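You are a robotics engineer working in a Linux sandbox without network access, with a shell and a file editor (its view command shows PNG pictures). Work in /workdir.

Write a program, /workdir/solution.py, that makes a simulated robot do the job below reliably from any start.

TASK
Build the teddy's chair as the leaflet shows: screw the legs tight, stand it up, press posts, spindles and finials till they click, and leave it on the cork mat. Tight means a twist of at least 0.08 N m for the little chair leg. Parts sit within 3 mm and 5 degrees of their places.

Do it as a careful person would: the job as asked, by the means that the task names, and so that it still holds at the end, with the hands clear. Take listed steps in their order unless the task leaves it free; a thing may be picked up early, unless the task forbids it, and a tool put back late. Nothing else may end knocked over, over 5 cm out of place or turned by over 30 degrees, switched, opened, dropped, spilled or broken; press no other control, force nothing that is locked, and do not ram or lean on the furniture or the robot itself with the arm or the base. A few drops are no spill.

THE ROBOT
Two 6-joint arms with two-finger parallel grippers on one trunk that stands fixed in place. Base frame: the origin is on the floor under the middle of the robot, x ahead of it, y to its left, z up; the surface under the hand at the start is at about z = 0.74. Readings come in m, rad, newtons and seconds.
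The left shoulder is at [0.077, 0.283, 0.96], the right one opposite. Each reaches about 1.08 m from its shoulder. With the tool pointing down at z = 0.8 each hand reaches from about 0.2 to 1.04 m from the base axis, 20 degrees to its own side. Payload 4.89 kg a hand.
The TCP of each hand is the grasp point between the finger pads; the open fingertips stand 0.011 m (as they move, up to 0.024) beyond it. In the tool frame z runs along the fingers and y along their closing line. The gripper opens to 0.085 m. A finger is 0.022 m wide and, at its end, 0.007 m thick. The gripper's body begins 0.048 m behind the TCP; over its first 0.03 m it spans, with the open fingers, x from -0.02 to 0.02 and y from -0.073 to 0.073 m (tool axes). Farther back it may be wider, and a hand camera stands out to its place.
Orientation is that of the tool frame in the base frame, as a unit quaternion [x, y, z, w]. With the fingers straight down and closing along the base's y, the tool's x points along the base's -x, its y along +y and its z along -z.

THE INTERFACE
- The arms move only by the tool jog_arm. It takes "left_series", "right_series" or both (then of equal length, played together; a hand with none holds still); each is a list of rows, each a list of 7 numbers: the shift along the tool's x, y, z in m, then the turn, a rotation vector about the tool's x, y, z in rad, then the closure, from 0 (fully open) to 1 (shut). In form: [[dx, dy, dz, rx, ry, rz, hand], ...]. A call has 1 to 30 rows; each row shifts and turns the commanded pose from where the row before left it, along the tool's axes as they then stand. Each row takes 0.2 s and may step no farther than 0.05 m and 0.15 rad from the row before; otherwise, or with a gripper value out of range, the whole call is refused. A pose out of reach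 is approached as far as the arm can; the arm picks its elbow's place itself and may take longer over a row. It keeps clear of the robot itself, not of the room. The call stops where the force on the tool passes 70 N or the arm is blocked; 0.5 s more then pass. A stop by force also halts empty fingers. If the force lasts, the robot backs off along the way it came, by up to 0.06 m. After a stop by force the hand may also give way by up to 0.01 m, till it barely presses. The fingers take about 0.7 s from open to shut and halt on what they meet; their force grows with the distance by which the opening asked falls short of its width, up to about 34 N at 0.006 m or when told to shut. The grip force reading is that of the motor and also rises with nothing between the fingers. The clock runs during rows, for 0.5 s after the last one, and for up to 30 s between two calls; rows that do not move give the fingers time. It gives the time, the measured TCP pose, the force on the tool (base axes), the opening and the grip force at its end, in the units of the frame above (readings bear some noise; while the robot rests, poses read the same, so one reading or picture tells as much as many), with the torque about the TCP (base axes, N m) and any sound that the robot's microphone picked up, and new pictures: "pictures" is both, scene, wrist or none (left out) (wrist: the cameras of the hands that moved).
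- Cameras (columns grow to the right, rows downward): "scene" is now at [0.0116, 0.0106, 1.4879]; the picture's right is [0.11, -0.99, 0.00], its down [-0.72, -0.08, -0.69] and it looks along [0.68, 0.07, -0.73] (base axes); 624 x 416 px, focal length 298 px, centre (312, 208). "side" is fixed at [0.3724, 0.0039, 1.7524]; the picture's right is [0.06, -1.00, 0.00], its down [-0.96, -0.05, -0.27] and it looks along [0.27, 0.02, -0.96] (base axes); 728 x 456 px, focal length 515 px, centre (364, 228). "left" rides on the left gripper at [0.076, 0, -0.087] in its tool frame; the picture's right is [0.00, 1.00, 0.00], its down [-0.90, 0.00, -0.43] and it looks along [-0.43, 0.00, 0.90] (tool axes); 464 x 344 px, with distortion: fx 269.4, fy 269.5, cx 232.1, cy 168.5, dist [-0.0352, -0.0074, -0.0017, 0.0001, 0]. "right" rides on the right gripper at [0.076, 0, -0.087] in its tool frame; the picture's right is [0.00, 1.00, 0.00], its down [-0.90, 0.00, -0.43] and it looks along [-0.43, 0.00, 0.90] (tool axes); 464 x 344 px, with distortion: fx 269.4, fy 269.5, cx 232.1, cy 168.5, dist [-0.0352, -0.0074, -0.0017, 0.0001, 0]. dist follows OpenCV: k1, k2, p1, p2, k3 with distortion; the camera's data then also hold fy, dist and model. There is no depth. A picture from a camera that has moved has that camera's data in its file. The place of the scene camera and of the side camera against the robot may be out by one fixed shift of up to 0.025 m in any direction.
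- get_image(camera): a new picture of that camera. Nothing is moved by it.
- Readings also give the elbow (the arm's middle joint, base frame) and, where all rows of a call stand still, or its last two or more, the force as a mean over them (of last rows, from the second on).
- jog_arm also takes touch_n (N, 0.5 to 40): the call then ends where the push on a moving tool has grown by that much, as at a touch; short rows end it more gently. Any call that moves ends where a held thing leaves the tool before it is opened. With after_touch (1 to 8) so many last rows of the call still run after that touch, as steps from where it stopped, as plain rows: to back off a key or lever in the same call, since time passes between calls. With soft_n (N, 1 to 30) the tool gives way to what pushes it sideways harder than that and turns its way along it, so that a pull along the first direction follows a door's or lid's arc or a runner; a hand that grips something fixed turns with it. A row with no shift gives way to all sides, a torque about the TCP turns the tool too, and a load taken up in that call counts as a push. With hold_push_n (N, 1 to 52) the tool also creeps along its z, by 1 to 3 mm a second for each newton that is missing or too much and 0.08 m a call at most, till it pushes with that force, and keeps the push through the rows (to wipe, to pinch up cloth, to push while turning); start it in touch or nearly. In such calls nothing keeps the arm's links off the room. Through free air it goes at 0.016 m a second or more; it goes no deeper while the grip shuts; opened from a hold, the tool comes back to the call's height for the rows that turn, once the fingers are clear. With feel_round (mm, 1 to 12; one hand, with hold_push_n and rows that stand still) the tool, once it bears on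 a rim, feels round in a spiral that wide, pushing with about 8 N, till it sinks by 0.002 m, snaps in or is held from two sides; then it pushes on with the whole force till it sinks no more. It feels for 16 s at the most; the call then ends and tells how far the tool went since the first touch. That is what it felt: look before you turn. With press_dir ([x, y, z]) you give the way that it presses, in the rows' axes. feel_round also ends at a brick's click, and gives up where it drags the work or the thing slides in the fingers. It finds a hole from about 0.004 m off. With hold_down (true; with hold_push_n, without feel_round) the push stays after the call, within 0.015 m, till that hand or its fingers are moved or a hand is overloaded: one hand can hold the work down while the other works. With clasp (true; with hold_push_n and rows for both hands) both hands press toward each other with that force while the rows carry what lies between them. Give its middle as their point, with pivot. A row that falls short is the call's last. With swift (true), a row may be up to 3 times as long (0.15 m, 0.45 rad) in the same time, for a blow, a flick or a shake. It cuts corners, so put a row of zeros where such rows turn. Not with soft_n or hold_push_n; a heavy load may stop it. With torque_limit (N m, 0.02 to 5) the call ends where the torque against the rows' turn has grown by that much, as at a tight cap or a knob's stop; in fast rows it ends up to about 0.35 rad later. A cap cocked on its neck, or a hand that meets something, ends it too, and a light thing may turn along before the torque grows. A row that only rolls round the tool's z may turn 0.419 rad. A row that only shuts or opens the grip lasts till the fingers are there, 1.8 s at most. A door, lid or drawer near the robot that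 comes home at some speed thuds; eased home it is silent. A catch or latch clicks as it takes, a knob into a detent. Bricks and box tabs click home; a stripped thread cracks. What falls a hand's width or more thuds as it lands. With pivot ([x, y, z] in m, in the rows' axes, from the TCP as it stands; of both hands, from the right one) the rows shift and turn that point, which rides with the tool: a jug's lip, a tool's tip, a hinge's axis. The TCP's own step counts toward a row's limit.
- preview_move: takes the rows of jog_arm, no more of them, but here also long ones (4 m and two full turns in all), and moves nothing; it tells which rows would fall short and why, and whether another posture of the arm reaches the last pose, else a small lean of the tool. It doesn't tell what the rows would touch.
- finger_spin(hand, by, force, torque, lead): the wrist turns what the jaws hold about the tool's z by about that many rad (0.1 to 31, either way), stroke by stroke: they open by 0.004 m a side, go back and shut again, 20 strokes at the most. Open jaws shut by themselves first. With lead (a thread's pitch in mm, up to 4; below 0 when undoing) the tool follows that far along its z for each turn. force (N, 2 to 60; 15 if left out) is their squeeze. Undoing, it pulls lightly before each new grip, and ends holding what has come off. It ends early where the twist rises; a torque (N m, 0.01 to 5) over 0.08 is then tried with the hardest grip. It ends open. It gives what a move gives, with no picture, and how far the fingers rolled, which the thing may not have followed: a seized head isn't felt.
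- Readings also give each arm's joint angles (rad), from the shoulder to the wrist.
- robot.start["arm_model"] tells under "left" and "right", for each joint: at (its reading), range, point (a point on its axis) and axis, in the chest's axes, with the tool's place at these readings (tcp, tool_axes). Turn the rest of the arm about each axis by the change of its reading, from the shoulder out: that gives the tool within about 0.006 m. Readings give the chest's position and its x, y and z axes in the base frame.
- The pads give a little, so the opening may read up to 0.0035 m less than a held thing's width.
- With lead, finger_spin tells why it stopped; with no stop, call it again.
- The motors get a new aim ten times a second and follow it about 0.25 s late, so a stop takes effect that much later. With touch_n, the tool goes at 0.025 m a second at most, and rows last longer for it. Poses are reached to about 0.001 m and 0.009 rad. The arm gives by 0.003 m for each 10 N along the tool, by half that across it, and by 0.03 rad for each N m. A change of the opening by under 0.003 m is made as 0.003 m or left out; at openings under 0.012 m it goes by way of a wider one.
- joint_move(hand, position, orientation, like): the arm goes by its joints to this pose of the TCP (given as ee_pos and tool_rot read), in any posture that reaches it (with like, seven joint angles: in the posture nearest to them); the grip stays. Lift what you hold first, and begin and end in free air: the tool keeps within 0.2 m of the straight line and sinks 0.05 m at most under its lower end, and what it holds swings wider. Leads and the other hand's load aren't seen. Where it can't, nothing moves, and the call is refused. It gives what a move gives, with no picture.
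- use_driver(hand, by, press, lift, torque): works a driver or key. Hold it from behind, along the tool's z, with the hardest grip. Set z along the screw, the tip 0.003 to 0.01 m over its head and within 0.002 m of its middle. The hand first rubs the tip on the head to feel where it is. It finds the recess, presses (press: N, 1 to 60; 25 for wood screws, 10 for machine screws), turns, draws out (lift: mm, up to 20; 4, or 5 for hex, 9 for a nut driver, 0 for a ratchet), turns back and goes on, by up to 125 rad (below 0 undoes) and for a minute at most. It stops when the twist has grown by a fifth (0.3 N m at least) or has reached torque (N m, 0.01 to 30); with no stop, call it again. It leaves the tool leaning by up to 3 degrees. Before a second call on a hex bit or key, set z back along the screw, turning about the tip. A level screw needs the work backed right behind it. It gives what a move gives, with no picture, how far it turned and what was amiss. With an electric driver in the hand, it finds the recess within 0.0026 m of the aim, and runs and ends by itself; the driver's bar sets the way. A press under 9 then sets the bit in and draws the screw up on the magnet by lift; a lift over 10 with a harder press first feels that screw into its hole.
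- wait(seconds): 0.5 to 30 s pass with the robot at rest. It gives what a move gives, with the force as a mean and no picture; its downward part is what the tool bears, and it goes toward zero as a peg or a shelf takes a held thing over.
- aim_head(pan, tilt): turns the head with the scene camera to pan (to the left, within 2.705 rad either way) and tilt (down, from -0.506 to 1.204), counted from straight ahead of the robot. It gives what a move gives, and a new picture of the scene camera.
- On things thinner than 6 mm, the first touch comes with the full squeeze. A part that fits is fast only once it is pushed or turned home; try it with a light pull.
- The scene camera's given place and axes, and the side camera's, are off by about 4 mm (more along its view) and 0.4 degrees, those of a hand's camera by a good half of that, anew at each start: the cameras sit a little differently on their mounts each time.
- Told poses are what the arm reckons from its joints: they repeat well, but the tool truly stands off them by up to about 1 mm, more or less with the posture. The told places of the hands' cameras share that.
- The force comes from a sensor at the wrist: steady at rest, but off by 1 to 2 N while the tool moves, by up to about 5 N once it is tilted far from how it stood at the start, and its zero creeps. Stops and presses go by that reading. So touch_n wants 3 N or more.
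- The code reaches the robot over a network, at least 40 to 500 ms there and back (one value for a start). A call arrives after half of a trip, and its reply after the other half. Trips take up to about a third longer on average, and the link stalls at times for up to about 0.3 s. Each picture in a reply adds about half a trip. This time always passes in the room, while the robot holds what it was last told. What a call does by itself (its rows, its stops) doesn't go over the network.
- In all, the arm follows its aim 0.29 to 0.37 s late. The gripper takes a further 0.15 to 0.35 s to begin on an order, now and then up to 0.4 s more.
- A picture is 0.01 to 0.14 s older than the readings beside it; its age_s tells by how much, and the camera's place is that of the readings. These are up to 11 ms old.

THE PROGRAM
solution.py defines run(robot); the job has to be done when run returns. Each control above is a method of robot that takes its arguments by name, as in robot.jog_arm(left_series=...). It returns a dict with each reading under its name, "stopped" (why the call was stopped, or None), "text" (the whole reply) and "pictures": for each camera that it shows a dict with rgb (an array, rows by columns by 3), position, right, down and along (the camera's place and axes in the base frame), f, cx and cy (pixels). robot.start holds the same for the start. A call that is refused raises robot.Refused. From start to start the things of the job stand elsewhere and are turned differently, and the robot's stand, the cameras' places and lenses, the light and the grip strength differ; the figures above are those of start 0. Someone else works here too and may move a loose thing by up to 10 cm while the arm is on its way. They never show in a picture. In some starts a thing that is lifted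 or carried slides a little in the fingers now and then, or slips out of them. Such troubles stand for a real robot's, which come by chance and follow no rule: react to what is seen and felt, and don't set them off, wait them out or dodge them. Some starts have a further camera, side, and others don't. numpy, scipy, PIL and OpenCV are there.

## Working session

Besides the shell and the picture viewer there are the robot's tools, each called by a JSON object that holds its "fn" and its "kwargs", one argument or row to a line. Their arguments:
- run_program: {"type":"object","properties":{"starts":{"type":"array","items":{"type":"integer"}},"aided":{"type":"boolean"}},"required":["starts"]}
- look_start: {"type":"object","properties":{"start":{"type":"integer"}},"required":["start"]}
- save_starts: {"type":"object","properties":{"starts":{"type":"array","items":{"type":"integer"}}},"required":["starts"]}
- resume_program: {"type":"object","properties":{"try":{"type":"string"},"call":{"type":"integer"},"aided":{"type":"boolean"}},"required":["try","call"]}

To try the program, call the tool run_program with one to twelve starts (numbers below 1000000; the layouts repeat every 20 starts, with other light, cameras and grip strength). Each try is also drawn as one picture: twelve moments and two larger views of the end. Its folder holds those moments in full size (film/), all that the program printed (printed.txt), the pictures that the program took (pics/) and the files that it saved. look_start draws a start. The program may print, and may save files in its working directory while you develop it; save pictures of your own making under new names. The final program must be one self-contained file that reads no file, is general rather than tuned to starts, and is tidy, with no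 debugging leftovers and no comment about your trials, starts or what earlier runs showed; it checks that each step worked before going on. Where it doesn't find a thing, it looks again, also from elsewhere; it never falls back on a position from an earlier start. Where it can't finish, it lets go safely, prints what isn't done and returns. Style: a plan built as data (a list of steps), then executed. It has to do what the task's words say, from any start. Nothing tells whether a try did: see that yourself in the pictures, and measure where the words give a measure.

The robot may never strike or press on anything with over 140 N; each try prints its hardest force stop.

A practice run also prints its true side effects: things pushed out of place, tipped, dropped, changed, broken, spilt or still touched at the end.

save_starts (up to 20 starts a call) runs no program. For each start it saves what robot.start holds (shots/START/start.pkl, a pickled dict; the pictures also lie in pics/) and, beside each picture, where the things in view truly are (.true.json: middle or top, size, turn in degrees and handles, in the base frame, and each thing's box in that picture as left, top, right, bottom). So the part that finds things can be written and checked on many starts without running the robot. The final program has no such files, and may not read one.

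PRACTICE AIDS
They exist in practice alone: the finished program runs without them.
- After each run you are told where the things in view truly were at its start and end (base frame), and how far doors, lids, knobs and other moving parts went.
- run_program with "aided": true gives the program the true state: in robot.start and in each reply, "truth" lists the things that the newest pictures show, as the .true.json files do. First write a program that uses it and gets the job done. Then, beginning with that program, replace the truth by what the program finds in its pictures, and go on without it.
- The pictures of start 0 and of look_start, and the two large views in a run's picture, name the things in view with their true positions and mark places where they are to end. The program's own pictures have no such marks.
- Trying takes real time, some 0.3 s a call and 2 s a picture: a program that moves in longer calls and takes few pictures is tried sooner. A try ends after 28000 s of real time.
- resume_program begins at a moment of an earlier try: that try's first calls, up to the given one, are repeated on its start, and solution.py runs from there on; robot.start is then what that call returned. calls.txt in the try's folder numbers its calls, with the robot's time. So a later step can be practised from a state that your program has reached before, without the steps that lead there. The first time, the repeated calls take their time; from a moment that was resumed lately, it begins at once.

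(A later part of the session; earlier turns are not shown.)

```bash
cd /workdir && cat dev/p1_vision.py
```

```text
"""Builds the teddy's chair with two arms, guided by the hand cameras and the wrist sensors."""

import itertools
import re
from collections import namedtuple
from functools import cached_property, lru_cache

import cv2
import numpy as np
from scipy.ndimage import gaussian_filter1d, map_coordinates
from scipy.optimize import least_squares
from scipy.spatial.distance import cdist
from scipy.spatial.transform import Rotation, Slerp

MM = 0.001
UP = np.array([0.0, 0.0, 1.0])


class Trouble(Exception):
    """A step did not work."""


def check(condition, complaint):
    if not condition:
        raise Trouble(complaint)


# ---------------------------------------------------------------- geometry

def turn(axis, degrees):
    return Rotation.from_euler(axis, degrees, degrees=True).as_matrix()


def unit(vectors):
    return vectors / np.linalg.norm(vectors, axis=-1, keepdims=True)


def mm(*values):
    return np.array(values, float) * MM


def wrap(degrees, period=360.0):
    return (degrees + period / 2) % period - period / 2


class Frame:
    """A place and a set of axes; calling it takes local points to the outer frame."""

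    def __init__(self, origin=(0.0, 0.0, 0.0), axes=np.eye(3)):
        self.origin = np.array(origin, float)
        self.axes = np.array(axes, float)

    @classmethod
    def level(cls, origin, yaw=0.0):
        return cls(origin, turn("z", yaw))

    def __call__(self, points):
        return np.asarray(points, float) @ self.axes.T + self.origin

    def __matmul__(self, other):
        return Frame(self(other.origin), self.axes @ other.axes)

    def __repr__(self):
        return f"{np.round(self.origin / MM, 1)} mm, yaw {self.yaw:.2f}, tilt {self.tilt:.2f}"

    def local(self, points):
        return (np.asarray(points, float) - self.origin) @ self.axes

    def inverse(self):
        return Frame(-self.origin @ self.axes, self.axes.T)

    def shifted(self, shift):
        return Frame(self.origin + shift, self.axes)

    def raised(self, height):
        return self.shifted(UP * height)

    def at_height(self, z):
        return self.raised(z - self.origin[2])

    def turned(self, axis, degrees):
        return Frame(self.origin, self.axes @ turn(axis, degrees))

    def backed(self, distance):
        return self.shifted(-distance * self.axes[:, 2])

    def angle_to(self, other):
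        return np.degrees(Rotation.from_matrix(self.axes.T @ other.axes).magnitude())

    def distance_to(self, other):
        return np.linalg.norm(self.origin - other.origin)

    @property
    def yaw(self):
        return np.degrees(np.arctan2(-self.axes[0, 1], self.axes[1, 1]))

    @property
    def tilt(self):
        return np.degrees(np.arccos(np.clip(self.axes[2, 2], -1, 1)))


def pointing_down(yaw=0.0, pitch=0.0):
    """Tool axes with the camera looking toward yaw and the fingers swung that way by pitch."""
    return turn("z", yaw) @ turn("y", 180 - pitch)


# ---------------------------------------------------------------- pictures

CAMERA_PLACE = mm(76, 0, -87)
CAMERA_AXES = np.array([[0, 1, 0], [-0.90254, 0, -0.43061], [-0.43061, 0, 0.90254]]).T
GAZE = turn("y", -19.5) @ UP
RED = np.array([1.0, 0.0, 0.0])
WARM = np.array([1.0, 0.0, -1.0])


def outlook(point, yaw, pitch, distance):
    """The tool's frame from which its camera sees the point at this distance, clear of the fingers."""
    axes = pointing_down(yaw, pitch)
    return Frame(point - axes @ (CAMERA_PLACE + distance * GAZE), axes)


class View:
    """A picture with its camera. A hand camera's view also knows the tool and its opening."""

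    def __init__(self, picture, tool=None, mount=None, opening=None):
        self.rgb = np.asarray(picture["rgb"], np.float32)
        self.focal = np.array([picture["f"], picture.get("fy", picture["f"])])
        self.centre = np.array([picture["cx"], picture["cy"]])
        self.lens = np.array(picture.get("dist", np.zeros(5)), float)
        axes = np.array([picture[key] for key in ("right", "down", "along")], float).T
        self.camera = Frame(picture["position"], Rotation.from_matrix(axes).as_matrix())
        self.tool, self.opening = None, opening
        if tool is not None:
            self.tool = Frame(tool.origin, self.camera.axes @ CAMERA_AXES.T)
            self.camera = self.tool @ mount

    def project(self, points, camera=None):
        local = (camera or self.camera).local(points)
        depth = np.maximum(local[..., 2], 1e-6)
        x, y = np.clip(local[..., 0] / depth, -2, 2), np.clip(local[..., 1] / depth, -2, 2)
        k1, k2, p1, p2, k3 = self.lens
        square = x * x + y * y
        gain = 1 + np.minimum(square, 2) * (k1 + np.minimum(square, 2) * (k2 + k3))
        bent = np.stack([x * gain + 2 * p1 * x * y + p2 * (square + 2 * x * x),
                         y * gain + p1 * (square + 2 * y * y) + 2 * p2 * x * y], axis=-1)
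        return self.centre + self.focal * bent

    def colours(self, points):
        pixels = self.project(points)
        where = [pixels[..., 1], pixels[..., 0]]
        return np.stack([map_coordinates(self.rgb[..., c], where, order=1, mode="nearest")
                         for c in range(3)], axis=-1)

    def shows(self, points, margin=2):
        """Whether the points lie in the picture and are not behind the fingers."""
        pixels = self.project(points)
        size = np.array(self.rgb.shape[1::-1]) - 1
        seen = np.all((pixels >= margin) & (pixels <= size - margin), axis=-1)
        if self.tool is None:
            return seen
        eye = self.tool.local(self.camera.origin)
        ray = self.tool.local(points) - eye
        for face in mm(13, 0, -13):
            share = (face - eye[0]) / np.minimum(ray[..., 0], -1e-6)
            side = np.abs(eye[1] + share * ray[..., 1]) - self.opening / 2
            back = 27 * MM - (eye[2] + share * ray[..., 2])
            seen &= ~((share < 1) & (back > 0) & (side > -2 * MM) & (side < 12 * MM + 0.7 * back))
        return seen

    def rays(self, pixels):
        matrix = np.array([[self.focal[0], 0, self.centre[0]], [0, self.focal[1], self.centre[1]], [0, 0, 1]])
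        flat = cv2.undistortPoints(np.array(pixels, float).reshape(-1, 1, 2), matrix, self.lens)[:, 0]
        return unit(np.c_[flat, np.ones(len(flat))] @ self.camera.axes.T).reshape(*np.shape(pixels)[:-1], 3)

    @cached_property
    def all_rays(self):
        return self.rays(np.stack(np.indices(self.rgb.shape[:2])[::-1], axis=-1))

    @cached_property
    def clear(self):
        """For each pixel, whether it shows the room and not the fingers."""
        return self.shows(self.camera.origin + 0.3 * self.all_rays)

    @cached_property
    def edges(self):
        """For each pixel a complex number: up to 1 at a clear edge, at twice its normal's angle."""
        logs = cv2.GaussianBlur(np.log(self.rgb + 16), (0, 0), 0.8)
        slope = np.gradient(logs, axis=1) + 1j * np.gradient(logs, axis=0)
        field = np.sum(slope ** 2, axis=-1) / (np.sum(np.abs(slope) ** 2, axis=-1) + 0.03 ** 2) * self.clear
        real, imaginary = (cv2.GaussianBlur(part, (0, 0), 0.7) for part in (field.real, field.imag))
        return real + 1j * imaginary

    def read(self, image, pixels):
        """The image's values at these pixels, or at its border where they lie beyond."""
        columns, rows = np.moveaxis(np.clip(np.rint(pixels), 0, np.array(image.shape[1::-1]) - 1).astype(int), -1, 0)
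        return image[rows, columns]

    def pixel_size(self, points):
        return np.linalg.norm(points - self.camera.origin, axis=-1) / self.focal[0]


class Map:
    """A view redrawn from straight above, true to scale in the plane of its centre."""

    def __init__(self, view, centre, half, cell):
        self.cell = cell
        counts = np.round(np.broadcast_to(half, 2) / cell).astype(int)
        x, y = np.mgrid[-counts[0]:counts[0] + 1, -counts[1]:counts[1] + 1] * cell
        self.points = centre + np.stack([x, y, np.zeros_like(x)], axis=-1)
        self.rgb = view.colours(self.points)
        self.seen = view.shows(self.points)


def tints(rgb):
    """Blue and green against red, on a log scale: shade hardly changes them."""
    logs = np.log(rgb + 6.0)
    return logs[..., 2] - logs[..., 0], logs[..., 1] - logs[..., 0]


def match_rectangle(chart, mask, size):
    """The level frame of the rectangle that best covers the mask, and the share it fills."""
    image = np.where(chart.seen, np.where(mask, 1.0, -1.0), 0.0).astype(np.float32)
    reach = int((np.hypot(*size) / 2 + 20 * MM) / chart.cell)
    x, y = np.mgrid[-reach:reach + 1, -reach:reach + 1] * chart.cell
    best = (-np.inf, None)
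    for yaw in np.arange(-90, 90, 3.0):
        cos, sin = np.cos(np.radians(yaw)), np.sin(np.radians(yaw))
        outside = np.maximum(np.abs(x * cos + y * sin) - size[0] / 2,
                             np.abs(y * cos - x * sin) - size[1] / 2)
        inner, rim = outside < 0, (outside >= 0) & (outside < 15 * MM)
        kernel = (inner / inner.sum() - 0.5 * rim / rim.sum()).astype(np.float32)
        score = cv2.filter2D(image, -1, kernel, borderType=cv2.BORDER_CONSTANT)
        peak = np.unravel_index(np.argmax(score), score.shape)
        if score[peak] > best[0]:
            best = (score[peak], Frame.level(chart.points[peak], yaw))
    return best[1], (best[0] + 0.5) / 2


# ---------------------------------------------------------------- shapes

# Points on an outline. The key is the colour mix that drops on the outer side; without a key
# any change of colour counts.
Edges = namedtuple("Edges", "points tangents outward key")


def only(edges, keep):
    return Edges(*(column[keep] for column in edges[:3]), edges.key)


def placed_edges(shape, frame, eye):
    return [Edges(frame(edges.points), edges.tangents @ frame.axes.T, edges.outward @ frame.axes.T, edges.key)
            for edges in shape.edges(frame.local(eye))]


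def box_distance(excess):
    """The signed distance from a box, given how far points lie beyond its sides."""
    return np.linalg.norm(np.maximum(excess, 0), axis=-1) + np.minimum(excess.max(axis=-1), 0)


class Board:
    """A flat piece. Corners are x, y, radius, anticlockwise; holes and bores are x, y, radius.

    Holes show as dark spots, while the room is seen through bores. Pegs are shapes with frames.
    """

    def __init__(self, corners, bottom, top, holes=(), bores=(), pegs=(), key=None, spacing=4 * MM):
        self.bottom, self.top = bottom, top
        self.centre = UP * (bottom + top) / 2
        self.half = np.r_[corners[:, :2].max(axis=0), (top - bottom) / 2]
        self.rounding = corners[:2, 2]
        self.holes, self.bores, self.pegs, self.key = holes, bores, pegs, key
        middles = corners[:, :2] - np.sign(corners[:, :2]) * corners[:, 2:]
        rim = []
        for k, radius in enumerate(corners[:, 2]):
            start = np.arctan2(*np.sign(corners[k, 1::-1])) - np.pi / 4
            for angle in np.arange(start, start + np.pi / 2, spacing / radius):
                normal = np.array([np.cos(angle), np.sin(angle)])
                rim.append([*middles[k] + radius * normal, top, *normal, 0])
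            normal = np.array([-np.sin(start), np.cos(start)])
            first, last = (middles[n % 4] + corners[n % 4, 2] * normal for n in (k, k + 1))
            for share in np.arange(0, 1, spacing / np.linalg.norm(last - first)):
                rim.append([*first + share * (last - first), top, *normal, 0])
        self.rim, self.normals = np.split(np.array(rim), 2, axis=1)
        self.side = self.rim[self.normals[:, 1] > 1e-6][:, :2].T
        self.side = self.side[:, np.argsort(self.side[0])]

    @staticmethod
    def ring(x, y, radius, z, key):
        angles = np.linspace(0, 2 * np.pi, int(6 * radius / MM), endpoint=False)
        radial = np.c_[np.cos(angles), np.sin(angles), np.zeros(len(angles))]
        return Edges([x, y, z] + radius * radial, np.cross(UP, radial), -radial, key)

    def edges(self, eye):
        points = self.rim.copy()
        points[np.sum((eye - points) * self.normals, axis=1) > 0, 2] = self.bottom
        found = [Edges(points, np.cross(UP, self.normals), self.normals, self.key)]
        found += [self.ring(*hole, self.top, RED) for hole in self.holes]
        for bore in self.bores:
            upper, lower = (self.ring(*bore, z, None) for z in (self.top, self.bottom))
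            found.append(only(upper, np.sum((eye - upper.points) * upper.outward, axis=1) < 0))
            found.append(lower)
        for peg in self.pegs:
            found += placed_edges(*peg, eye)
        return found

    def distance(self, points):
        excess = np.abs(points - self.centre) - self.half
        radius = np.where(points[..., 0] > 0, *self.rounding)
        beside = box_distance(excess[..., :2] + radius[..., None]) - radius
        return box_distance(np.stack([beside, excess[..., 2]], axis=-1))

    def holds(self, points, margin):
        x, y, z = np.moveaxis(points, -1, 0)
        inside = (np.abs(y) < np.interp(x, *self.side, -1, -1) + margin)
        inside &= (z > self.bottom - margin) & (z < self.top + margin)
        for across, along, bore in self.bores:
            inside &= np.hypot(x - across, y - along) > bore - margin
        return inside


class Lathe:
    """A turned piece. The profile lists height and radius from the bottom up."""

    def __init__(self, profile, spacing=2.5 * MM):
        self.heights, self.radii = np.transpose(profile)
        self.bottom, self.top, self.spacing = self.heights[0], self.heights[-1], spacing
        self.centre = UP * (self.bottom + self.top) / 2
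        self.half = np.array([self.radii.max(), self.radii.max(), (self.top - self.bottom) / 2])
        path = np.array([[self.bottom, 0], *profile, [self.top, 0]])
        along = np.r_[0, np.cumsum(np.linalg.norm(np.diff(path, axis=0), axis=1))]
        fine = np.arange(0, along[-1], 0.02 * MM)
        z, r = (gaussian_filter1d(np.interp(fine, along, column), 20) for column in path.T)
        lean = np.arctan2(-np.gradient(r), np.gradient(z))
        effort = (0.7 * fine + 30 * MM * np.r_[0, np.cumsum(np.abs(np.diff(lean)))]) / spacing
        picks = np.searchsorted(effort, np.arange(1, effort[-1] - 1))
        self.path = z[picks], r[picks], lean[picks]

    def edges(self, eye):
        z, r, lean = self.path
        cosine = (r + np.tan(lean) * (z - eye[2])) / np.hypot(*eye[:2])
        k = np.tile(np.flatnonzero(np.abs(cosine) < 1), 2)
        angle = np.arctan2(eye[1], eye[0]) + np.arccos(cosine[k]) * np.repeat([1, -1], len(k) // 2)
        radial = np.c_[np.cos(angle), np.sin(angle), np.zeros(len(k))]
        points = r[k, None] * radial + z[k, None] * UP
        outward = np.cos(lean[k, None]) * radial + np.sin(lean[k, None]) * UP
        spread = np.unique(np.round(points / self.spacing), axis=0, return_index=True)[1]
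        return [only(Edges(points, np.cross(outward, unit(points - eye)), outward, None), spread)]

    def distance(self, points):
        x, y, z = np.moveaxis(points - self.centre, -1, 0)
        return box_distance(np.stack([np.hypot(x, y), np.abs(z)], axis=-1) - self.half[1:])

    def holds(self, points, margin):
        radius = np.interp(points[..., 2], self.heights, self.radii + margin, 0, 0)
        return np.hypot(points[..., 0], points[..., 1]) < radius


class Model:
    """Shapes at their frames, and blinds: solids in the base frame that hide what lies behind them."""

    SIGHT = np.r_[mm(*np.arange(-14, 14, 0.7)), mm(*np.arange(14, 240, 3))]

    def __init__(self, members, blinds=(), groups=slice(None)):
        self.members, self.blinds, self.groups = list(members), list(blinds), groups

    @classmethod
    def of(cls, shape, blinds=(), groups=slice(None)):
        return cls([(shape, Frame())], blinds, groups)

    def outline(self, frame, eye):
        """The Edges, in the model's frame, that are seen from eye when it stands at this frame."""
        eye, solids = frame.local(eye), self.members + [(shape, frame.inverse() @ at) for shape, at in self.blinds]
        return [only(edges, ~self.hidden(edges, eye, solids, own)) for own, member in enumerate(self.members)
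                for edges in placed_edges(*member, eye)[self.groups]]

    def hidden(self, edges, eye, solids, own):
        starts, rays = edges.points + 0.4 * MM * edges.outward, unit(eye - edges.points)
        hidden = np.zeros(len(starts), bool)
        for k, (shape, frame) in enumerate(solids):
            behind = k == own and isinstance(shape, Lathe)
            sight = self.SIGHT if behind else self.SIGHT[self.SIGHT > 0]
            near = meets(shape, frame.local(starts), rays @ frame.axes, 2 * MM)
            lines = frame.local(starts[near])[:, None] + sight[:, None] * (rays[near] @ frame.axes)[:, None]
            hidden[near] |= shape.holds(lines, 0.0 if k == own else 0.6 * MM).any(axis=1)
        return hidden


def box_corners(shape, frame, margin=0.0):
    return frame(shape.centre + np.array(list(itertools.product((-1, 1), repeat=3))) * (shape.half + margin))


def meets(shape, starts, rays, margin=0.0):
    """Whether rays from these starts pass through the box round the shape."""
    rays = np.where(np.abs(rays) < 1e-9, 1e-9, rays)
    middle, half = (shape.centre - starts) / rays, (shape.half + margin) / np.abs(rays)
    return np.maximum((middle - half).max(axis=-1), 0) < (middle + half).min(axis=-1)


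def in_sight(solids, points, eye, margin=0.0):
    """Whether none of the solids stands between eye and the points."""
    rays = eye - points
    return ~np.any([meets(shape, frame.local(points), rays @ frame.axes, margin) for shape, frame in solids], axis=0)


def clearance(solids, points, radii=0.0):
    """The least room between balls about the points and the solids, which are shapes with frames."""
    return min((np.min(shape.distance(frame.local(points)) - radii) for shape, frame in solids), default=1.0)


def lift_needed(solids, points, radii):
    """For each row of points, how far balls about them must rise to pass over the solids."""
    lifts = []
    for shape, frame in solids:
        heights = box_corners(shape, frame)[:, 2]
        levels = [heights.mean()] if frame.tilt < 5 else np.linspace(heights.min(), heights.max(), 5)
        beside = np.min([shape.distance(frame.local(points * [1, 1, 0] + UP * level)) for level in levels], axis=0)
        lifts.append(np.where(beside < radii, heights.max() + radii - points[..., 2], -np.inf))
    return np.max(lifts, axis=(0, 2))


# ---------------------------------------------------------------- finding shapes in pictures

Fit = namedtuple("Fit", "frame share shares")
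SHIFT = (0, 1)
LEVEL = (0, 1, 5)
FLOATING = (0, 1, 2, 5)


def grid(*spans, step):
    """All shifts up to the given spans along x, y and z."""
    lines = [np.arange(-int(span / step), int(span / step) + 1) * step for span in spans]
    return np.stack(np.meshgrid(*lines), axis=-1).reshape(-1, 3)


def rate_outline(views, model, frame, shifts):
    """For each shift of the frame, how well the outline runs along edges of the views: 0 to 1."""
    total = 0.0
    for view in views:
        edges = model.outline(frame, view.camera.origin)
        points = frame(np.concatenate([e.points for e in edges]))
        tangents = np.concatenate([e.tangents for e in edges]) @ frame.axes.T
        run = (view.project(points + MM * tangents) - view.project(points)) @ [1, 1j]
        found = view.read(view.edges, view.project(points + shifts[:, None]))
        total -= np.sum((found * np.exp(-2j * np.angle(run))).real, axis=1) / max(len(run), 1)
    return total / len(views)


def search_outline(views, model, frames, shifts):
    """The best of the frames with the best of the shifts, and its rating."""
    ratings = np.array([rate_outline(views, model, frame, shifts) for frame in frames])
    k, n = np.unravel_index(np.argmax(ratings), ratings.shape)
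    return frames[k].shifted(shifts[n]), ratings[k, n]


def find_level(views, model, guess, span, turning, free=LEVEL):
    """Fits a thing that stands level within span and turning (degrees) of the guess."""
    frames = [guess @ Frame.level((0, 0, 0), yaw) for yaw in np.arange(-(turning // 2), turning // 2 + 1) * 2]
    frame, _ = search_outline(views, model, frames, grid(span, span, 0, step=max(1.5 * MM, span / 40)))
    return fit_outline(views, model, frame, free if turning else SHIFT, reaches=(3, 2, 1.2))


def measure_edges(view, frame, edges, reach):
    """For each edge point: its place, the way across it, and the offset and strength found."""
    points = frame(edges.points)
    across = unit(np.cross(points - view.camera.origin, edges.tangents @ frame.axes.T))
    across *= np.sign(np.sum(across * (edges.outward @ frame.axes.T), axis=1))[:, None]
    pixel = view.pixel_size(points)
    count = int(np.ceil(3 * reach / view.pixel_size(frame.origin))) + 2
    step = (reach / (count - 2))
    line = points[:, None] + np.arange(-count - 4, count + 5)[:, None] * step * across[:, None]
    slope = -gaussian_filter1d(view.colours(line), 1.5, axis=1, order=1)[:, 4:-4]
    slope = np.linalg.norm(slope, axis=-1) if edges.key is None else slope @ edges.key
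    peak = 1 + np.argmax(slope[:, 1:-1], axis=1)
    low, mid, high = (slope[np.arange(len(peak)), peak + k] for k in (-1, 0, 1))
    bend = np.minimum(low - 2 * mid + high, -1e-6)
    offset = (peak - count + np.clip((low - high) / (2 * bend), -1, 1)) * step
    strength = np.where((mid >= low) & (mid >= high), mid * pixel / step, 0)
    seen = view.shows(line[:, count + 4 + np.array([-4, 0, 4])]).all(axis=1)
    return points, across, offset, strength, pixel, seen


def fit_outline(views, model, frame, free=LEVEL, reaches=(4, 2, 1.2), faint=3.0):
    """Moves frame along and about the free axes (0-2, 3-5) until the model lies on edges."""
    free = list(free)
    for reach in mm(*reaches):
        found = [(k, measure_edges(view, frame, edges, reach)) for view in views
                 for k, edges in enumerate(model.outline(frame, view.camera.origin))]
        group = np.concatenate([np.full(len(m[0]), k) for k, m in found])
        points, across, offset, strength, pixel, seen = (
            np.concatenate(column) for column in zip(*(m for _, m in found)))
        usable = seen & (strength > faint)
        motion = np.c_[across, np.cross(points - frame.origin, across)]
        motion = np.c_[motion[:, :3] @ frame.axes, motion[:, 3:] @ frame.axes][:, free]
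        swell = np.eye(found[-1][0] + 1)[group]
        design, wanted = np.c_[motion, swell] / pixel[:, None], offset / pixel
        prior = np.diag([1 / (10 * MM) if axis < 3 else 1 / 0.1 for axis in free]
                        + [1 / (0.15 * MM)] * swell.shape[1])
        change = np.zeros(design.shape[1])
        for width in np.geomspace(max(reach / np.median(pixel), 0.6), 0.4, 8):
            weight = usable / (1 + ((wanted - design @ change) / width) ** 2) ** 2
            normal = design.T @ (design * weight[:, None]) + prior ** 2
            change = np.linalg.solve(normal, design.T @ (weight * wanted))
        twist = np.zeros(6)
        twist[free] = change[:len(free)]
        frame = frame @ Frame(twist[:3], Rotation.from_rotvec(twist[3:]).as_matrix())
    good = usable & (np.abs(wanted - design @ change) < 0.8)
    shares = (good @ swell) / np.maximum(seen @ swell, 0.5 * swell.sum(axis=0) + 0.1)
    return Fit(frame, good.sum() / max(seen.sum(), 0.3 * len(seen), 1), shares)
```

```bash
cd /workdir && cat dev/p2_arm.py dev/p3_parts.py
```

```text
# ---------------------------------------------------------------- arms

FULL_OPENING = 85 * MM
FINGER_REACH = 24 * MM
ARM_LENGTH = 0.817
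WRIST_ASIDE, WRIST_BEHIND, WRIST_ABOVE = 0.127, 0.1, 0.242
ROLL_RANGE = 168
GIVE = 0.3 * MM
SINKING_PACE = 22 * MM

# Twist is the last joint's turn from its middle in degrees, spare how much farther the arm could
# stretch, and joints are the middles of the wrist's housings.
Posture = namedtuple("Posture", "twist spare joints")


# Cuts across the fingers: the way back from their tips, half the thickness, half the width when
# shut and when open, and the radius of the balls that are set there.
HAND_CUTS = mm((0, 11, 7, 49, 1), (9, 9, 8, 50, 4), (18, 9, 10, 52, 4), (28, 9, 10, 52, 4), (38, 16, 13, 55, 4),
               (46, 16, 27, 69, 4), (56, 16, 35, 70, 4), (68, 16, 46, 70, 4), (82, 16, 58, 70, 4), (94, 16, 60, 70, 4),
               (106, 16, 44, 68, 4))


@lru_cache
def hand_balls(opening):
    """Middles and radii of balls that cover the hand at this opening, in the tool's frame."""
    balls = [mm(0, 0, -z, 41) for z in (105, 130, 155, 185)] + [mm(45, 0, -105, 20), mm(76, 0, -95, 27)]
    for back, thick, shut, spread, radius in HAND_CUTS:
        wide = shut + (spread - shut) * opening / FULL_OPENING
        sides = [np.linspace(-half, half, int(half / (5.5 * MM)) + 2) for half in (thick, wide)]
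        balls += [[x, y, FINGER_REACH - back, radius] for x, y in itertools.product(*sides)]
    return np.array(balls)[:, :3], np.array(balls)[:, 3]


def gap_between(tool, opening, other_tool, other_opening):
    """The room between two hands."""
    (points, radii), (others, other_radii) = hand_balls(opening), hand_balls(other_opening)
    return np.min(cdist(tool(points), other_tool(others)) - radii[:, None] - other_radii)


class Body:
    """The robot, with the newest readings and the clicks heard so far."""

    def __init__(self, robot):
        self.robot = robot
        self.readings = robot.start
        self.clicks = 0

    def do(self, control, **arguments):
        try:
            reply = getattr(self.robot, control)(**arguments)
        except self.robot.Refused as refusal:
            raise Trouble(f"{control} was refused: {refusal}") from refusal
        if "time_s" in reply:
            self.readings = reply
        self.clicks += len(re.findall(r"heard:.*(?:snap|click)", reply["text"]))
        return reply


class Arm:
    """One arm. While it carries a part or has the chair, held is that thing's frame in the tool's.

    Misses counts what has gone wrong since it took its load, and dead ends are poses it was kept from.
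    """

    def __init__(self, body, side):
        self.body, self.side = body, side
        self.sign = 1 if side == "left" else -1
        self.closure = float(np.clip(1 - self.opening / FULL_OPENING, 0, 1))
        self.mount = Frame(CAMERA_PLACE, CAMERA_AXES)
        self.base = np.array([0.06, self.sign * 0.42, 0.96])
        self.load, self.held, self.has_chair = None, None, False
        self.misses, self.dead_ends = 0, []

    def reading(self, name):
        return np.array(self.body.readings[f"{self.side}_{name}"], float)

    @property
    def tool(self):
        return Frame(self.reading("ee_pos"), Rotation.from_quat(self.reading("tool_rot")).as_matrix())

    @property
    def opening(self):
        return float(self.reading("gripper_width"))

    @property
    def roll(self):
        """How far the last joint stands from its middle, as a turn about the tool's z."""
        return -self.sign * self.reading("joint angles")[6]

    def bearing(self, point):
        """The tool's yaw over this point with the last joint in its middle."""
        x, y, _ = np.moveaxis(point - self.base, -1, 0)
        return np.degrees(np.arctan2(y, x) + self.sign * np.arcsin(WRIST_ASIDE / np.maximum(np.hypot(x, y), WRIST_ASIDE)))

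    def posture(self, frame):
        """How the arm stands, elbow up, with the tool at this frame. The origin may be many points."""
        wrist = frame.backed(WRIST_ABOVE).origin
        heading = np.radians(self.bearing(wrist))
        side = np.stack([-np.sin(heading), np.cos(heading), 0 * heading], axis=-1)
        spoke = unit(np.cross(frame.axes[:, 2], side))
        knuckle = wrist - WRIST_BEHIND * spoke
        forearm = knuckle + self.sign * WRIST_ASIDE * side
        x, y, _ = np.moveaxis(-spoke @ frame.axes, -1, 0)
        return Posture(np.degrees(np.arctan2(y, x)), ARM_LENGTH - np.linalg.norm(forearm - self.base, axis=-1),
                       (wrist, knuckle, forearm))

    def spare_reach(self, points):
        """How much farther the arm could stretch with the tool pointing down at these points."""
        return self.posture(Frame(points, pointing_down())).spare

    def reaches(self, frame, twist=ROLL_RANGE):
        """Whether the arm gets there, leaving out poses like those at which it was held up before."""
        posture = self.posture(frame)
        return (abs(posture.twist) < twist and posture.spare > 8 * MM
                and not any(end.at_height(frame.origin[2]).distance_to(frame) < 25 * MM and end.angle_to(frame) < 25
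                            for end in self.dead_ends))

    def crossing(self, point):
        """How far the point lies beyond the middle, on the other arm's side."""
        return max(0.0, -self.sign * point[1] - 50 * MM)

    def within_reach(self, frame, spare=8 * MM):
        """The frame, drawn toward the arm's base as far as needed."""
        inward = unit((self.base - frame.origin) * [1, 1, 0])
        while self.posture(frame).spare < spare:
            frame = frame.shifted(inward * 2 * MM)
        return frame

    def balls(self, frame, opening):
        """Middles and radii of balls that cover the hand and the forearm with the tool at this frame."""
        points, radii = hand_balls(opening)
        wrist, knuckle, forearm = self.posture(frame).joints
        way = forearm - self.base
        bend = np.sqrt(max(0, ARM_LENGTH ** 2 - way @ way)) / 2
        elbow = self.base + way / 2 + bend * unit(np.cross(way, np.cross(UP, way)))
        joints = np.r_[np.linspace(wrist, knuckle, 3), np.linspace(knuckle, forearm, 3), np.linspace(forearm, elbow, 9)]
        return np.r_[frame(points), joints], np.r_[radii, [60 * MM] * len(joints)]

    def room(self, solids, frame, opening, shifts=np.zeros((1, 3))):
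        """The least room that the solids leave the hand and the forearm at this frame, so shifted."""
        points, radii = self.balls(frame, opening)
        return clearance(solids, points + shifts[:, None], radii)

    def row(self, shift=(0, 0, 0), spin=(0, 0, 0)):
        return [*map(float, shift), *map(float, spin), self.closure]

    def rows(self, start, end, pace=0.045, swing=0.14):
        shift = end.origin - start.origin
        spin = Rotation.from_matrix(start.axes.T @ end.axes).as_rotvec()
        count = int(np.ceil(max(1, np.linalg.norm(shift) / pace, -shift[2] / SINKING_PACE, np.linalg.norm(spin) / swing)))
        step = Rotation.from_rotvec(spin / count).as_matrix()
        rows, axes = [], start.axes
        for _ in range(count):
            rows.append(self.row(shift @ axes / count, spin / count))
            axes = axes @ step
        return rows

    def rolling(self, angle, pace=0.41):
        count = int(np.ceil(abs(angle) / pace))
        return [self.row(spin=(0, 0, angle / count)) for _ in range(count)]

    def play(self, rows, **options):
        for first in range(0, len(rows), 30):
            reply = self.body.do("jog_arm", **{f"{self.side}_series": rows[first:first + 30]}, **options)
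            if reply["stopped"]:
                break
        check("left the tool" not in reply["text"], f"the {self.side} hand lost what it held")
        return reply

    def move(self, *targets, pace=0.045, swing=0.14):
        """Through free air by way of the targets; the last must be reached."""
        rows, start = [], self.tool
        for target in targets:
            rows += self.rows(start, target, pace, swing)
            start = target
        for _ in range(3):
            stop = self.play(rows)["stopped"]
            if stop:
                break
            if not self.is_at(start):
                self.play([self.row()] * 3)
            if self.is_at(start):
                return
            rows = self.rows(self.tool, start, pace, swing)
        self.dead_ends.append(start)
        raise Trouble(f"the {self.side} arm does not get to {start.origin.round(3)}: {stop or 'out of reach'}")

    def rest(self):
        self.body.do("wait", seconds=1.0)

    def is_at(self, target):
        return self.tool.distance_to(target) < 4 * MM and self.tool.angle_to(target) < 1.5

    def yaws(self, *frames):
        """The tool's yaws at these frames, counted the way that the last joint can turn."""
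        return [self.bearing(frame.origin) + self.posture(frame).twist for frame in frames]

    def route(self, target, bow):
        """Frames 20 mm apart on a way to the target that is bowed away from the robot."""
        tool = self.tool
        turns = Slerp([0, 0.5, 1], Rotation.from_matrix(
            [tool.axes, pointing_down(np.mean(self.yaws(tool, target))), target.axes]))
        way = target.origin - tool.origin
        return [Frame(tool.origin + share * way + [bow * np.sin(np.pi * share), 0, 0], turns(share).as_matrix())
                for share in np.linspace(0, 1, 3 + int((np.hypot(*way[:2]) + abs(bow)) / (20 * MM)))]

    def travel(self, target, height):
        """Up to height, across and down to target, turning the wrist the way its joint allows."""
        tool = self.tool
        start, end = (f if f.origin[2] > height - MM else self.within_reach(f.at_height(height))
                      for f in (tool, target))
        yaws = self.yaws(start, end)
        middle = Frame((start.origin + end.origin) / 2, pointing_down(np.mean(yaws)))
        stops = [start, *([middle] if abs(yaws[1] - yaws[0]) > 130 else []), end]
        self.move(*[b for a, b in zip([tool] + stops, stops)
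                    if min(a.distance_to(b), b.distance_to(target)) > MM or b is middle], target)

    def settle(self, target, point=(0, 0, 0), tolerance=0.6 * MM, tries=5):
        """Creeps on until the given point of the tool stands over its target."""
        for _ in range(tries):
            tool = self.tool
            miss = target(point) - tool(point)
            lean = Rotation.from_matrix(tool.axes.T @ target.axes).as_rotvec()
            lean[np.degrees(np.abs(lean)) < 0.45] = 0
            trace("settle", miss / MM, np.degrees(lean))
            if np.hypot(*miss[:2]) < tolerance and abs(miss[2]) < MM and not lean.any():
                return
            axes = tool.axes @ Rotation.from_rotvec(0.7 * lean).as_matrix()
            self.play(self.rows(tool, Frame(tool(point) + 0.7 * miss - axes @ point, axes)))

    def slide(self, shift, pace, **options):
        """A straight shift of the commanded pose, in base axes."""
        tool = self.tool
        return self.play(self.rows(tool, tool.shifted(shift), pace), **options)

    def creep_to(self, target, touch=5, pace=4 * MM):
        """Slowly to the target; tells whether it touched something on the way."""
        return bool(self.play(self.rows(self.tool, target, pace), touch_n=touch)["stopped"])

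    def back_off(self, distance):
        self.slide(-distance * self.tool.axes[:, 2], 20 * MM)

    def lower_to(self, z, touch=4, pace=1.5 * MM):
        """Straight down to this height; tells whether it touched something on the way."""
        return bool(self.slide(UP * (z - self.tool.origin[2]), pace, touch_n=touch)["stopped"])

    def upward_force(self, shift=0.0):
        """The mean upward force on the tool at rest, after a small step along the tool."""
        self.play([self.row((0, 0, shift))] + [self.row()] * 3)
        return self.reading("mean force")[2]

    def push(self, force):
        self.play([self.row()] * 6, hold_push_n=force)

    def ease_off(self, free):
        """Rises until the upward force is back near what it was in free air."""
        for _ in range(4):
            load = self.reading("force")[2] - free
            if load < 3:
                break
            self.slide(UP * load * GIVE, 3 * MM)

    def aim_opening(self, opening):
        """Sets the opening that the next rows ask for."""
        self.closure = float(np.clip(1 - opening / FULL_OPENING, 0, 1))

    def grip(self, opening):
        self.aim_opening(opening)
        self.play([self.row()])
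        return self.opening

    def take_hold(self, part, frame, grip):
        """Notes how the part, which stood at frame, sits now that the fingers have centred it."""
        held = grip.inverse()
        held.origin[::2] = self.tool.local(frame.origin)[::2]
        self.load, self.held = part, part.kind.likest(held, part.kind.grip.inverse())
        part.hand, part.lost, self.misses = self.side, False, 0

    @property
    def is_empty(self):
        return self.opening < 3 * MM

    def holds_properly(self):
        return self.misses < 2 and self.load.kind.is_usual(self.held.inverse())

    def swing_to(self, target, like):
        """By the joints to target, in the posture nearest to the given angles."""
        reply = self.body.do("joint_move", hand=self.side, position=target.origin.tolist(), like=like,
                             orientation=Rotation.from_matrix(target.axes).as_quat().tolist())
        check(not reply["stopped"], f"the {self.side} arm met something: {reply['stopped']}")

    def look(self):
        reply = self.play([self.row()], pictures="wrist")
        return View(reply["pictures"][self.side], self.tool, self.mount, self.opening)


# ---------------------------------------------------------------- the kit

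TABLE = 0.74
MAT_TOP = TABLE + 4 * MM
TRAY_TOP = TABLE + 20 * MM
MAT_SIZE = mm(206, 246)
TRAY_SIZE = mm(250, 190)


def rectangle(size, radius):
    return np.array([[x * size[0] / 2, y * size[1] / 2, radius] for x, y in ((1, 1), (-1, 1), (-1, -1), (1, -1))])


MAT = Board(rectangle(MAT_SIZE, MM), TABLE - MAT_TOP, 0.0, spacing=6 * MM)
TABLE_TOP = Board(rectangle(mm(4000, 4000), MM), TABLE - 0.1, TABLE, spacing=1.0)
FINGER = Board(rectangle(mm(22, 8), MM), -20 * MM, FINGER_REACH)
HAND_SHAPE = Lathe(mm((-300, 100), (0, 100)), spacing=50 * MM)
LEAFLET = Board(rectangle(mm(297, 420), MM), -2 * MM, 0.0, key=-WARM, spacing=8 * MM)
LEAFLET_STAND = Board(rectangle(mm(297, 420), MM), -60 * MM, 0.0, spacing=30 * MM)
LEAFLET_SLANT = Frame(UP * 2 * MM, turn("y", -61.5)) @ Frame(mm(148.5, 0, 0))
LEAFLET_MODEL = Model([(LEAFLET, LEAFLET_SLANT)])
TRAY = Board(rectangle(TRAY_SIZE, 8 * MM), TABLE - TRAY_TOP, 0.0, key=-WARM, spacing=5 * MM)

# The seat's frame lies on whichever face is up, with x toward the chair's back.
SEAT_THICKNESS = 18 * MM
SEAT_CORNERS = mm([80, 85, 22], [-80, 85, 36], [-80, -85, 36], [80, -85, 22])
LEG_HOLES = mm([-42, 48, 3], [42, -48, 3], [-42, -48, 3], [42, 48, 3])
BACK_HOLES = mm([58, -66, 5.5], [58, 66, 5.5])
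FRONT_HOLES = mm([-35, -66, 5.5], [-35, 66, 5.5])
SPINDLE_HOLES = mm([58, -32, 3.5], [58, 0, 3.5], [58, 32, 3.5])
OTHER_FACE = Frame(-UP * SEAT_THICKNESS, turn("x", 180))
SEAT_UNDERSIDE = Board(SEAT_CORNERS, -SEAT_THICKNESS, 0.0, LEG_HOLES, spacing=6 * MM)
SEAT_FACE = Board(SEAT_CORNERS, -SEAT_THICKNESS, 0.0, [*BACK_HOLES, *FRONT_HOLES, *SPINDLE_HOLES], spacing=6 * MM)

POST_FOOT = [(-12, 3.2), (-8.5, 5), (0, 5), (0, 8.5), (4, 8.5), (10, 7), (24, 8.8), (45, 6.1), (53, 8.5), (60, 8.5)]
POST_HEAD = [(110, 6), (125, 6), (125, 4), (136.5, 4), (140, 2.5)]
ARMREST_HEIGHT, RAIL_HEIGHT, RAIL_THICKNESS = mm(60, 125, 26)
BIG_HOLE = mm(51.5, 0, 0)

LEG_SHAPE = Lathe(mm((-9, 3), (0, 3), (0, 10), (4, 9.8), (11, 8.2), (15, 10), (17.5, 10.2), (22, 8.7), (32, 9.6),
                     (45, 11.2), (55, 10.4), (66, 8.7), (76, 7.9), (79.5, 10.3), (83, 8.3), (88, 9.4), (125, 6.6)))
LEG_COLLAR_SHAPE = Lathe(np.c_[LEG_SHAPE.heights, LEG_SHAPE.radii][:8], 0.8 * MM)
BACK_POST_SHAPE = Lathe(mm(*POST_FOOT, (60, 6), *POST_HEAD))
POST_HEAD_SHAPE = Lathe(mm(*POST_HEAD), spacing=0.5 * MM)
ARM_POST_SHAPE = Lathe(mm(*POST_FOOT, (60, 4), (66.5, 4), (70, 2.5)), spacing=2 * MM)
SPINDLE_SHAPE = Lathe(mm((-12, 1.6), (-9, 3), (0, 3), (0, 5), (38, 6.2), (102, 4.8), (125, 4.5), (125, 3), (130.5, 3),
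                         (133.5, 1.5)))
FINIAL_SHAPE = Lathe(mm((0, 8), (4, 8), (6, 6), (11, 8.9), (15, 9.3), (19.5, 8), (23, 4.6), (24.5, 1.5)), MM)
ARMREST_SHAPE = Board(mm([64.5, 11.2, 10], [-64.5, 13.7, 12], [-64.5, -13.7, 12], [64.5, -11.2, 10]), 0.0, 10 * MM,
                      holes=mm([-41.5, 0, 4.5]), bores=mm([51.5, 0, 6.5]), spacing=3 * MM)
RAIL_PEGS = [(Lathe(mm((0, 3), (6.5, 3), (8, 2)), 1.5 * MM), Frame(mm(x, 0, 26))) for x in (-66, 66)]
RAIL_SHAPE = Board(rectangle(mm(168, 18), 6 * MM), 0.0, RAIL_THICKNESS, pegs=RAIL_PEGS, spacing=3 * MM)


class Kind:
    """A sort of part; the measures are given in mm.

    Hold is the TCP's height over its foot in the usual grip, which has the camera on its +x side.
    Width is what the jaws read there, and lead the height over its place at which it first meets
    the chair. Spots are places along its length to take it by when it lies. Slack is the room
    that is left under it in case it slides in the fingers.
    """

    def __init__(self, name, shape, hold, width, lead, spots):
        self.name, self.shape, self.spots = name, shape, mm(*spots)
        self.hold, self.width, self.lead = mm(hold, width, lead)
        self.grip = Frame(UP * self.hold, pointing_down(180))
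        self.round = isinstance(shape, Lathe)
        self.lengthwise = np.eye(3)[np.argmax(shape.half)]
        self.middle, self.length = shape.centre @ self.lengthwise, 2 * shape.half.max()
        self.stands = shape.bottom == 0
        self.slack = (22 if self.stands else 45) * MM
        self.girth = np.median(np.interp(self.line()[:, 2], shape.heights, shape.radii) if self.round else shape.half)

    def spun(self, axis, degrees):
        """The part turned about its middle, in its own frame."""
        axes = turn(axis, degrees)
        return Frame(self.shape.centre - axes @ self.shape.centre, axes)

    def likenesses(self):
        """Turns that leave the part the same."""
        if self.round:
            return [self.spun("z", yaw) for yaw in (0, 180, 90, -90)]
        return [Frame(), self.spun("z" if self.shape.pegs else "x", 180)]

    def likest(self, frame, wanted):
        """Of the frames that put the part as this one does, the one that is turned most like wanted."""
        if self.round:
            (a, b, _), (c, d, _), _ = frame.axes.T @ wanted.axes
            return frame.turned("z", np.degrees(np.arctan2(c - b, a + d)))
        return min((frame @ likeness for likeness in self.likenesses()), key=wanted.angle_to)

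    def is_usual(self, grip):
        """Whether the part can be fitted when the tool has this frame in the part's."""
        usual = self.grip.inverse()
        miss = self.grip @ self.likest(grip.inverse(), usual)
        play = (5 + (25 if self.stands else 35) * self.lengthwise) * MM
        return miss.angle_to(Frame()) < 10 and np.all(np.abs(miss.origin) < play)

    @cached_property
    def attitudes(self):
        """Turns that leave the part looking much the same."""
        if not self.round:
            return [self.spun("x", roll) @ self.spun("y", flip) for roll in range(0, 180, 15) for flip in (0, 180)]
        if self.length > 4 * self.girth:
            return [Frame(), self.spun("y", 180)]
        return [Frame(), *(self.spun("yz", (tilt, heading)) for tilt in (55, 90, 125) for heading in range(0, 360, 24))]

    def along(self, centre, lengthwise):
        """A frame that puts its middle at this point and its length this way."""
        side = unit(np.cross(UP, lengthwise) + 1e-9 * np.cross((1, 0, 0), lengthwise))
        up = np.cross(lengthwise, side)
        axes = np.c_[-up, side, lengthwise] if self.round else np.c_[lengthwise, side, up]
        return Frame(centre - axes @ self.shape.centre, axes)

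    def line(self, count=12):
        """Points from end to end along its middle."""
        return self.shape.centre + np.linspace(-1, 1, count)[:, None] * self.lengthwise * self.shape.half

    def extent(self, frame):
        """How low and how high it reaches when it is at this frame."""
        reach = np.abs(frame.axes[2]) * self.shape.half
        reach = np.hypot(*reach[:2]) + reach[2] if self.round else reach.sum()
        return frame(self.shape.centre)[2] + np.array([-reach, reach])

    def nearest_side(self, direction):
        """The way out of its long side or its top that is nearest to this one, in its own frame."""
        if self.round and direction[2] < 0.9:
            return unit(direction * [1, 1, 0])
        k = 1 + np.argmax(np.abs(direction[1:]))
        return np.eye(3)[k] * np.sign(direction[k])


LEG = Kind("leg", LEG_SHAPE, 85, 20.4, 9, (10, 25, 42, 65, 85, 110))
BACK_POST = Kind("back post", BACK_POST_SHAPE, 97, 11.6, 12, (2, 14, 24, 52, 75, 97, 118))
ARM_POST = Kind("short post", ARM_POST_SHAPE, 42, 16.5, 12, (0, 24, 55))
ARMREST = Kind("armrest", ARMREST_SHAPE, 22, 25.5, 80, (-50, -25, 0, 25, 50))
SPINDLE = Kind("spindle", SPINDLE_SHAPE, 92, 10.6, 12, (10, 25, 42, 70, 95, 115))
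RAIL = Kind("top rail", RAIL_SHAPE, 28, 17.7, 15, (-46, -20, 0, 20, 46))
FINIAL = Kind("finial", FINIAL_SHAPE, 26, 18.2, 8, (-6, 15))


class Part:
    """A part with its slot in the frame of its tray and its home in the frame of the seat.

    Stray is where it was last known to be, if not in its slot, and turned how far it is screwed in.
    """

    def __init__(self, kind, tray, slot, home):
        self.kind, self.tray, self.hand = kind, tray, tray
        self.slot, self.home = (Frame.level(mm(*pose[:3]), pose[3]) for pose in (slot, home))
        self.stray, self.turned = None, 0.0
        self.lost = self.fitted = False


def kit():
    """All parts in the leaflet's order; slots and homes are x, y, z in mm and a yaw."""
    return [
        Part(LEG, "left", (20, -10, 0, 180), (-42, 48, 0, 180)),
        Part(LEG, "left", (20, 55, 0, 180), (42, -48, 0, 180)),
        Part(LEG, "left", (85, -10, 0, 180), (-42, -48, 0, 180)),
        Part(LEG, "left", (85, 55, 0, 180), (42, 48, 0, 180)),
        Part(BACK_POST, "right", (90, 60, 0, 180), (58, -66, 0, 0)),
        Part(BACK_POST, "right", (90, -60, 0, 180), (58, 66, 0, 0)),
        Part(ARM_POST, "right", (-25, 60, 0, 180), (-35, -66, 0, -90)),
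        Part(ARM_POST, "right", (-25, -60, 0, 180), (-35, 66, 0, 90)),
        Part(ARMREST, "left", (-45, 20, 8, 90), (6.5, 66, 60, 0)),
        Part(ARMREST, "left", (45, -68, 8, 0), (6.5, -66, 60, 0)),
        Part(SPINDLE, "right", (33, 60, 0, 180), (58, -32, 0, 90)),
        Part(SPINDLE, "right", (33, -60, 0, 180), (58, 0, 0, 90)),
        Part(SPINDLE, "right", (60, 0, 0, 180), (58, 32, 0, 90)),
        Part(RAIL, "right", (-90, 0, 0, 90), (58, 0, 125, 90)),
        Part(FINIAL, "left", (-98, -45, 0, 180), (58, 66, 151, 0)),
        Part(FINIAL, "left", (-98, 45, 0, 180), (58, -66, 151, 0)),
    ]
```

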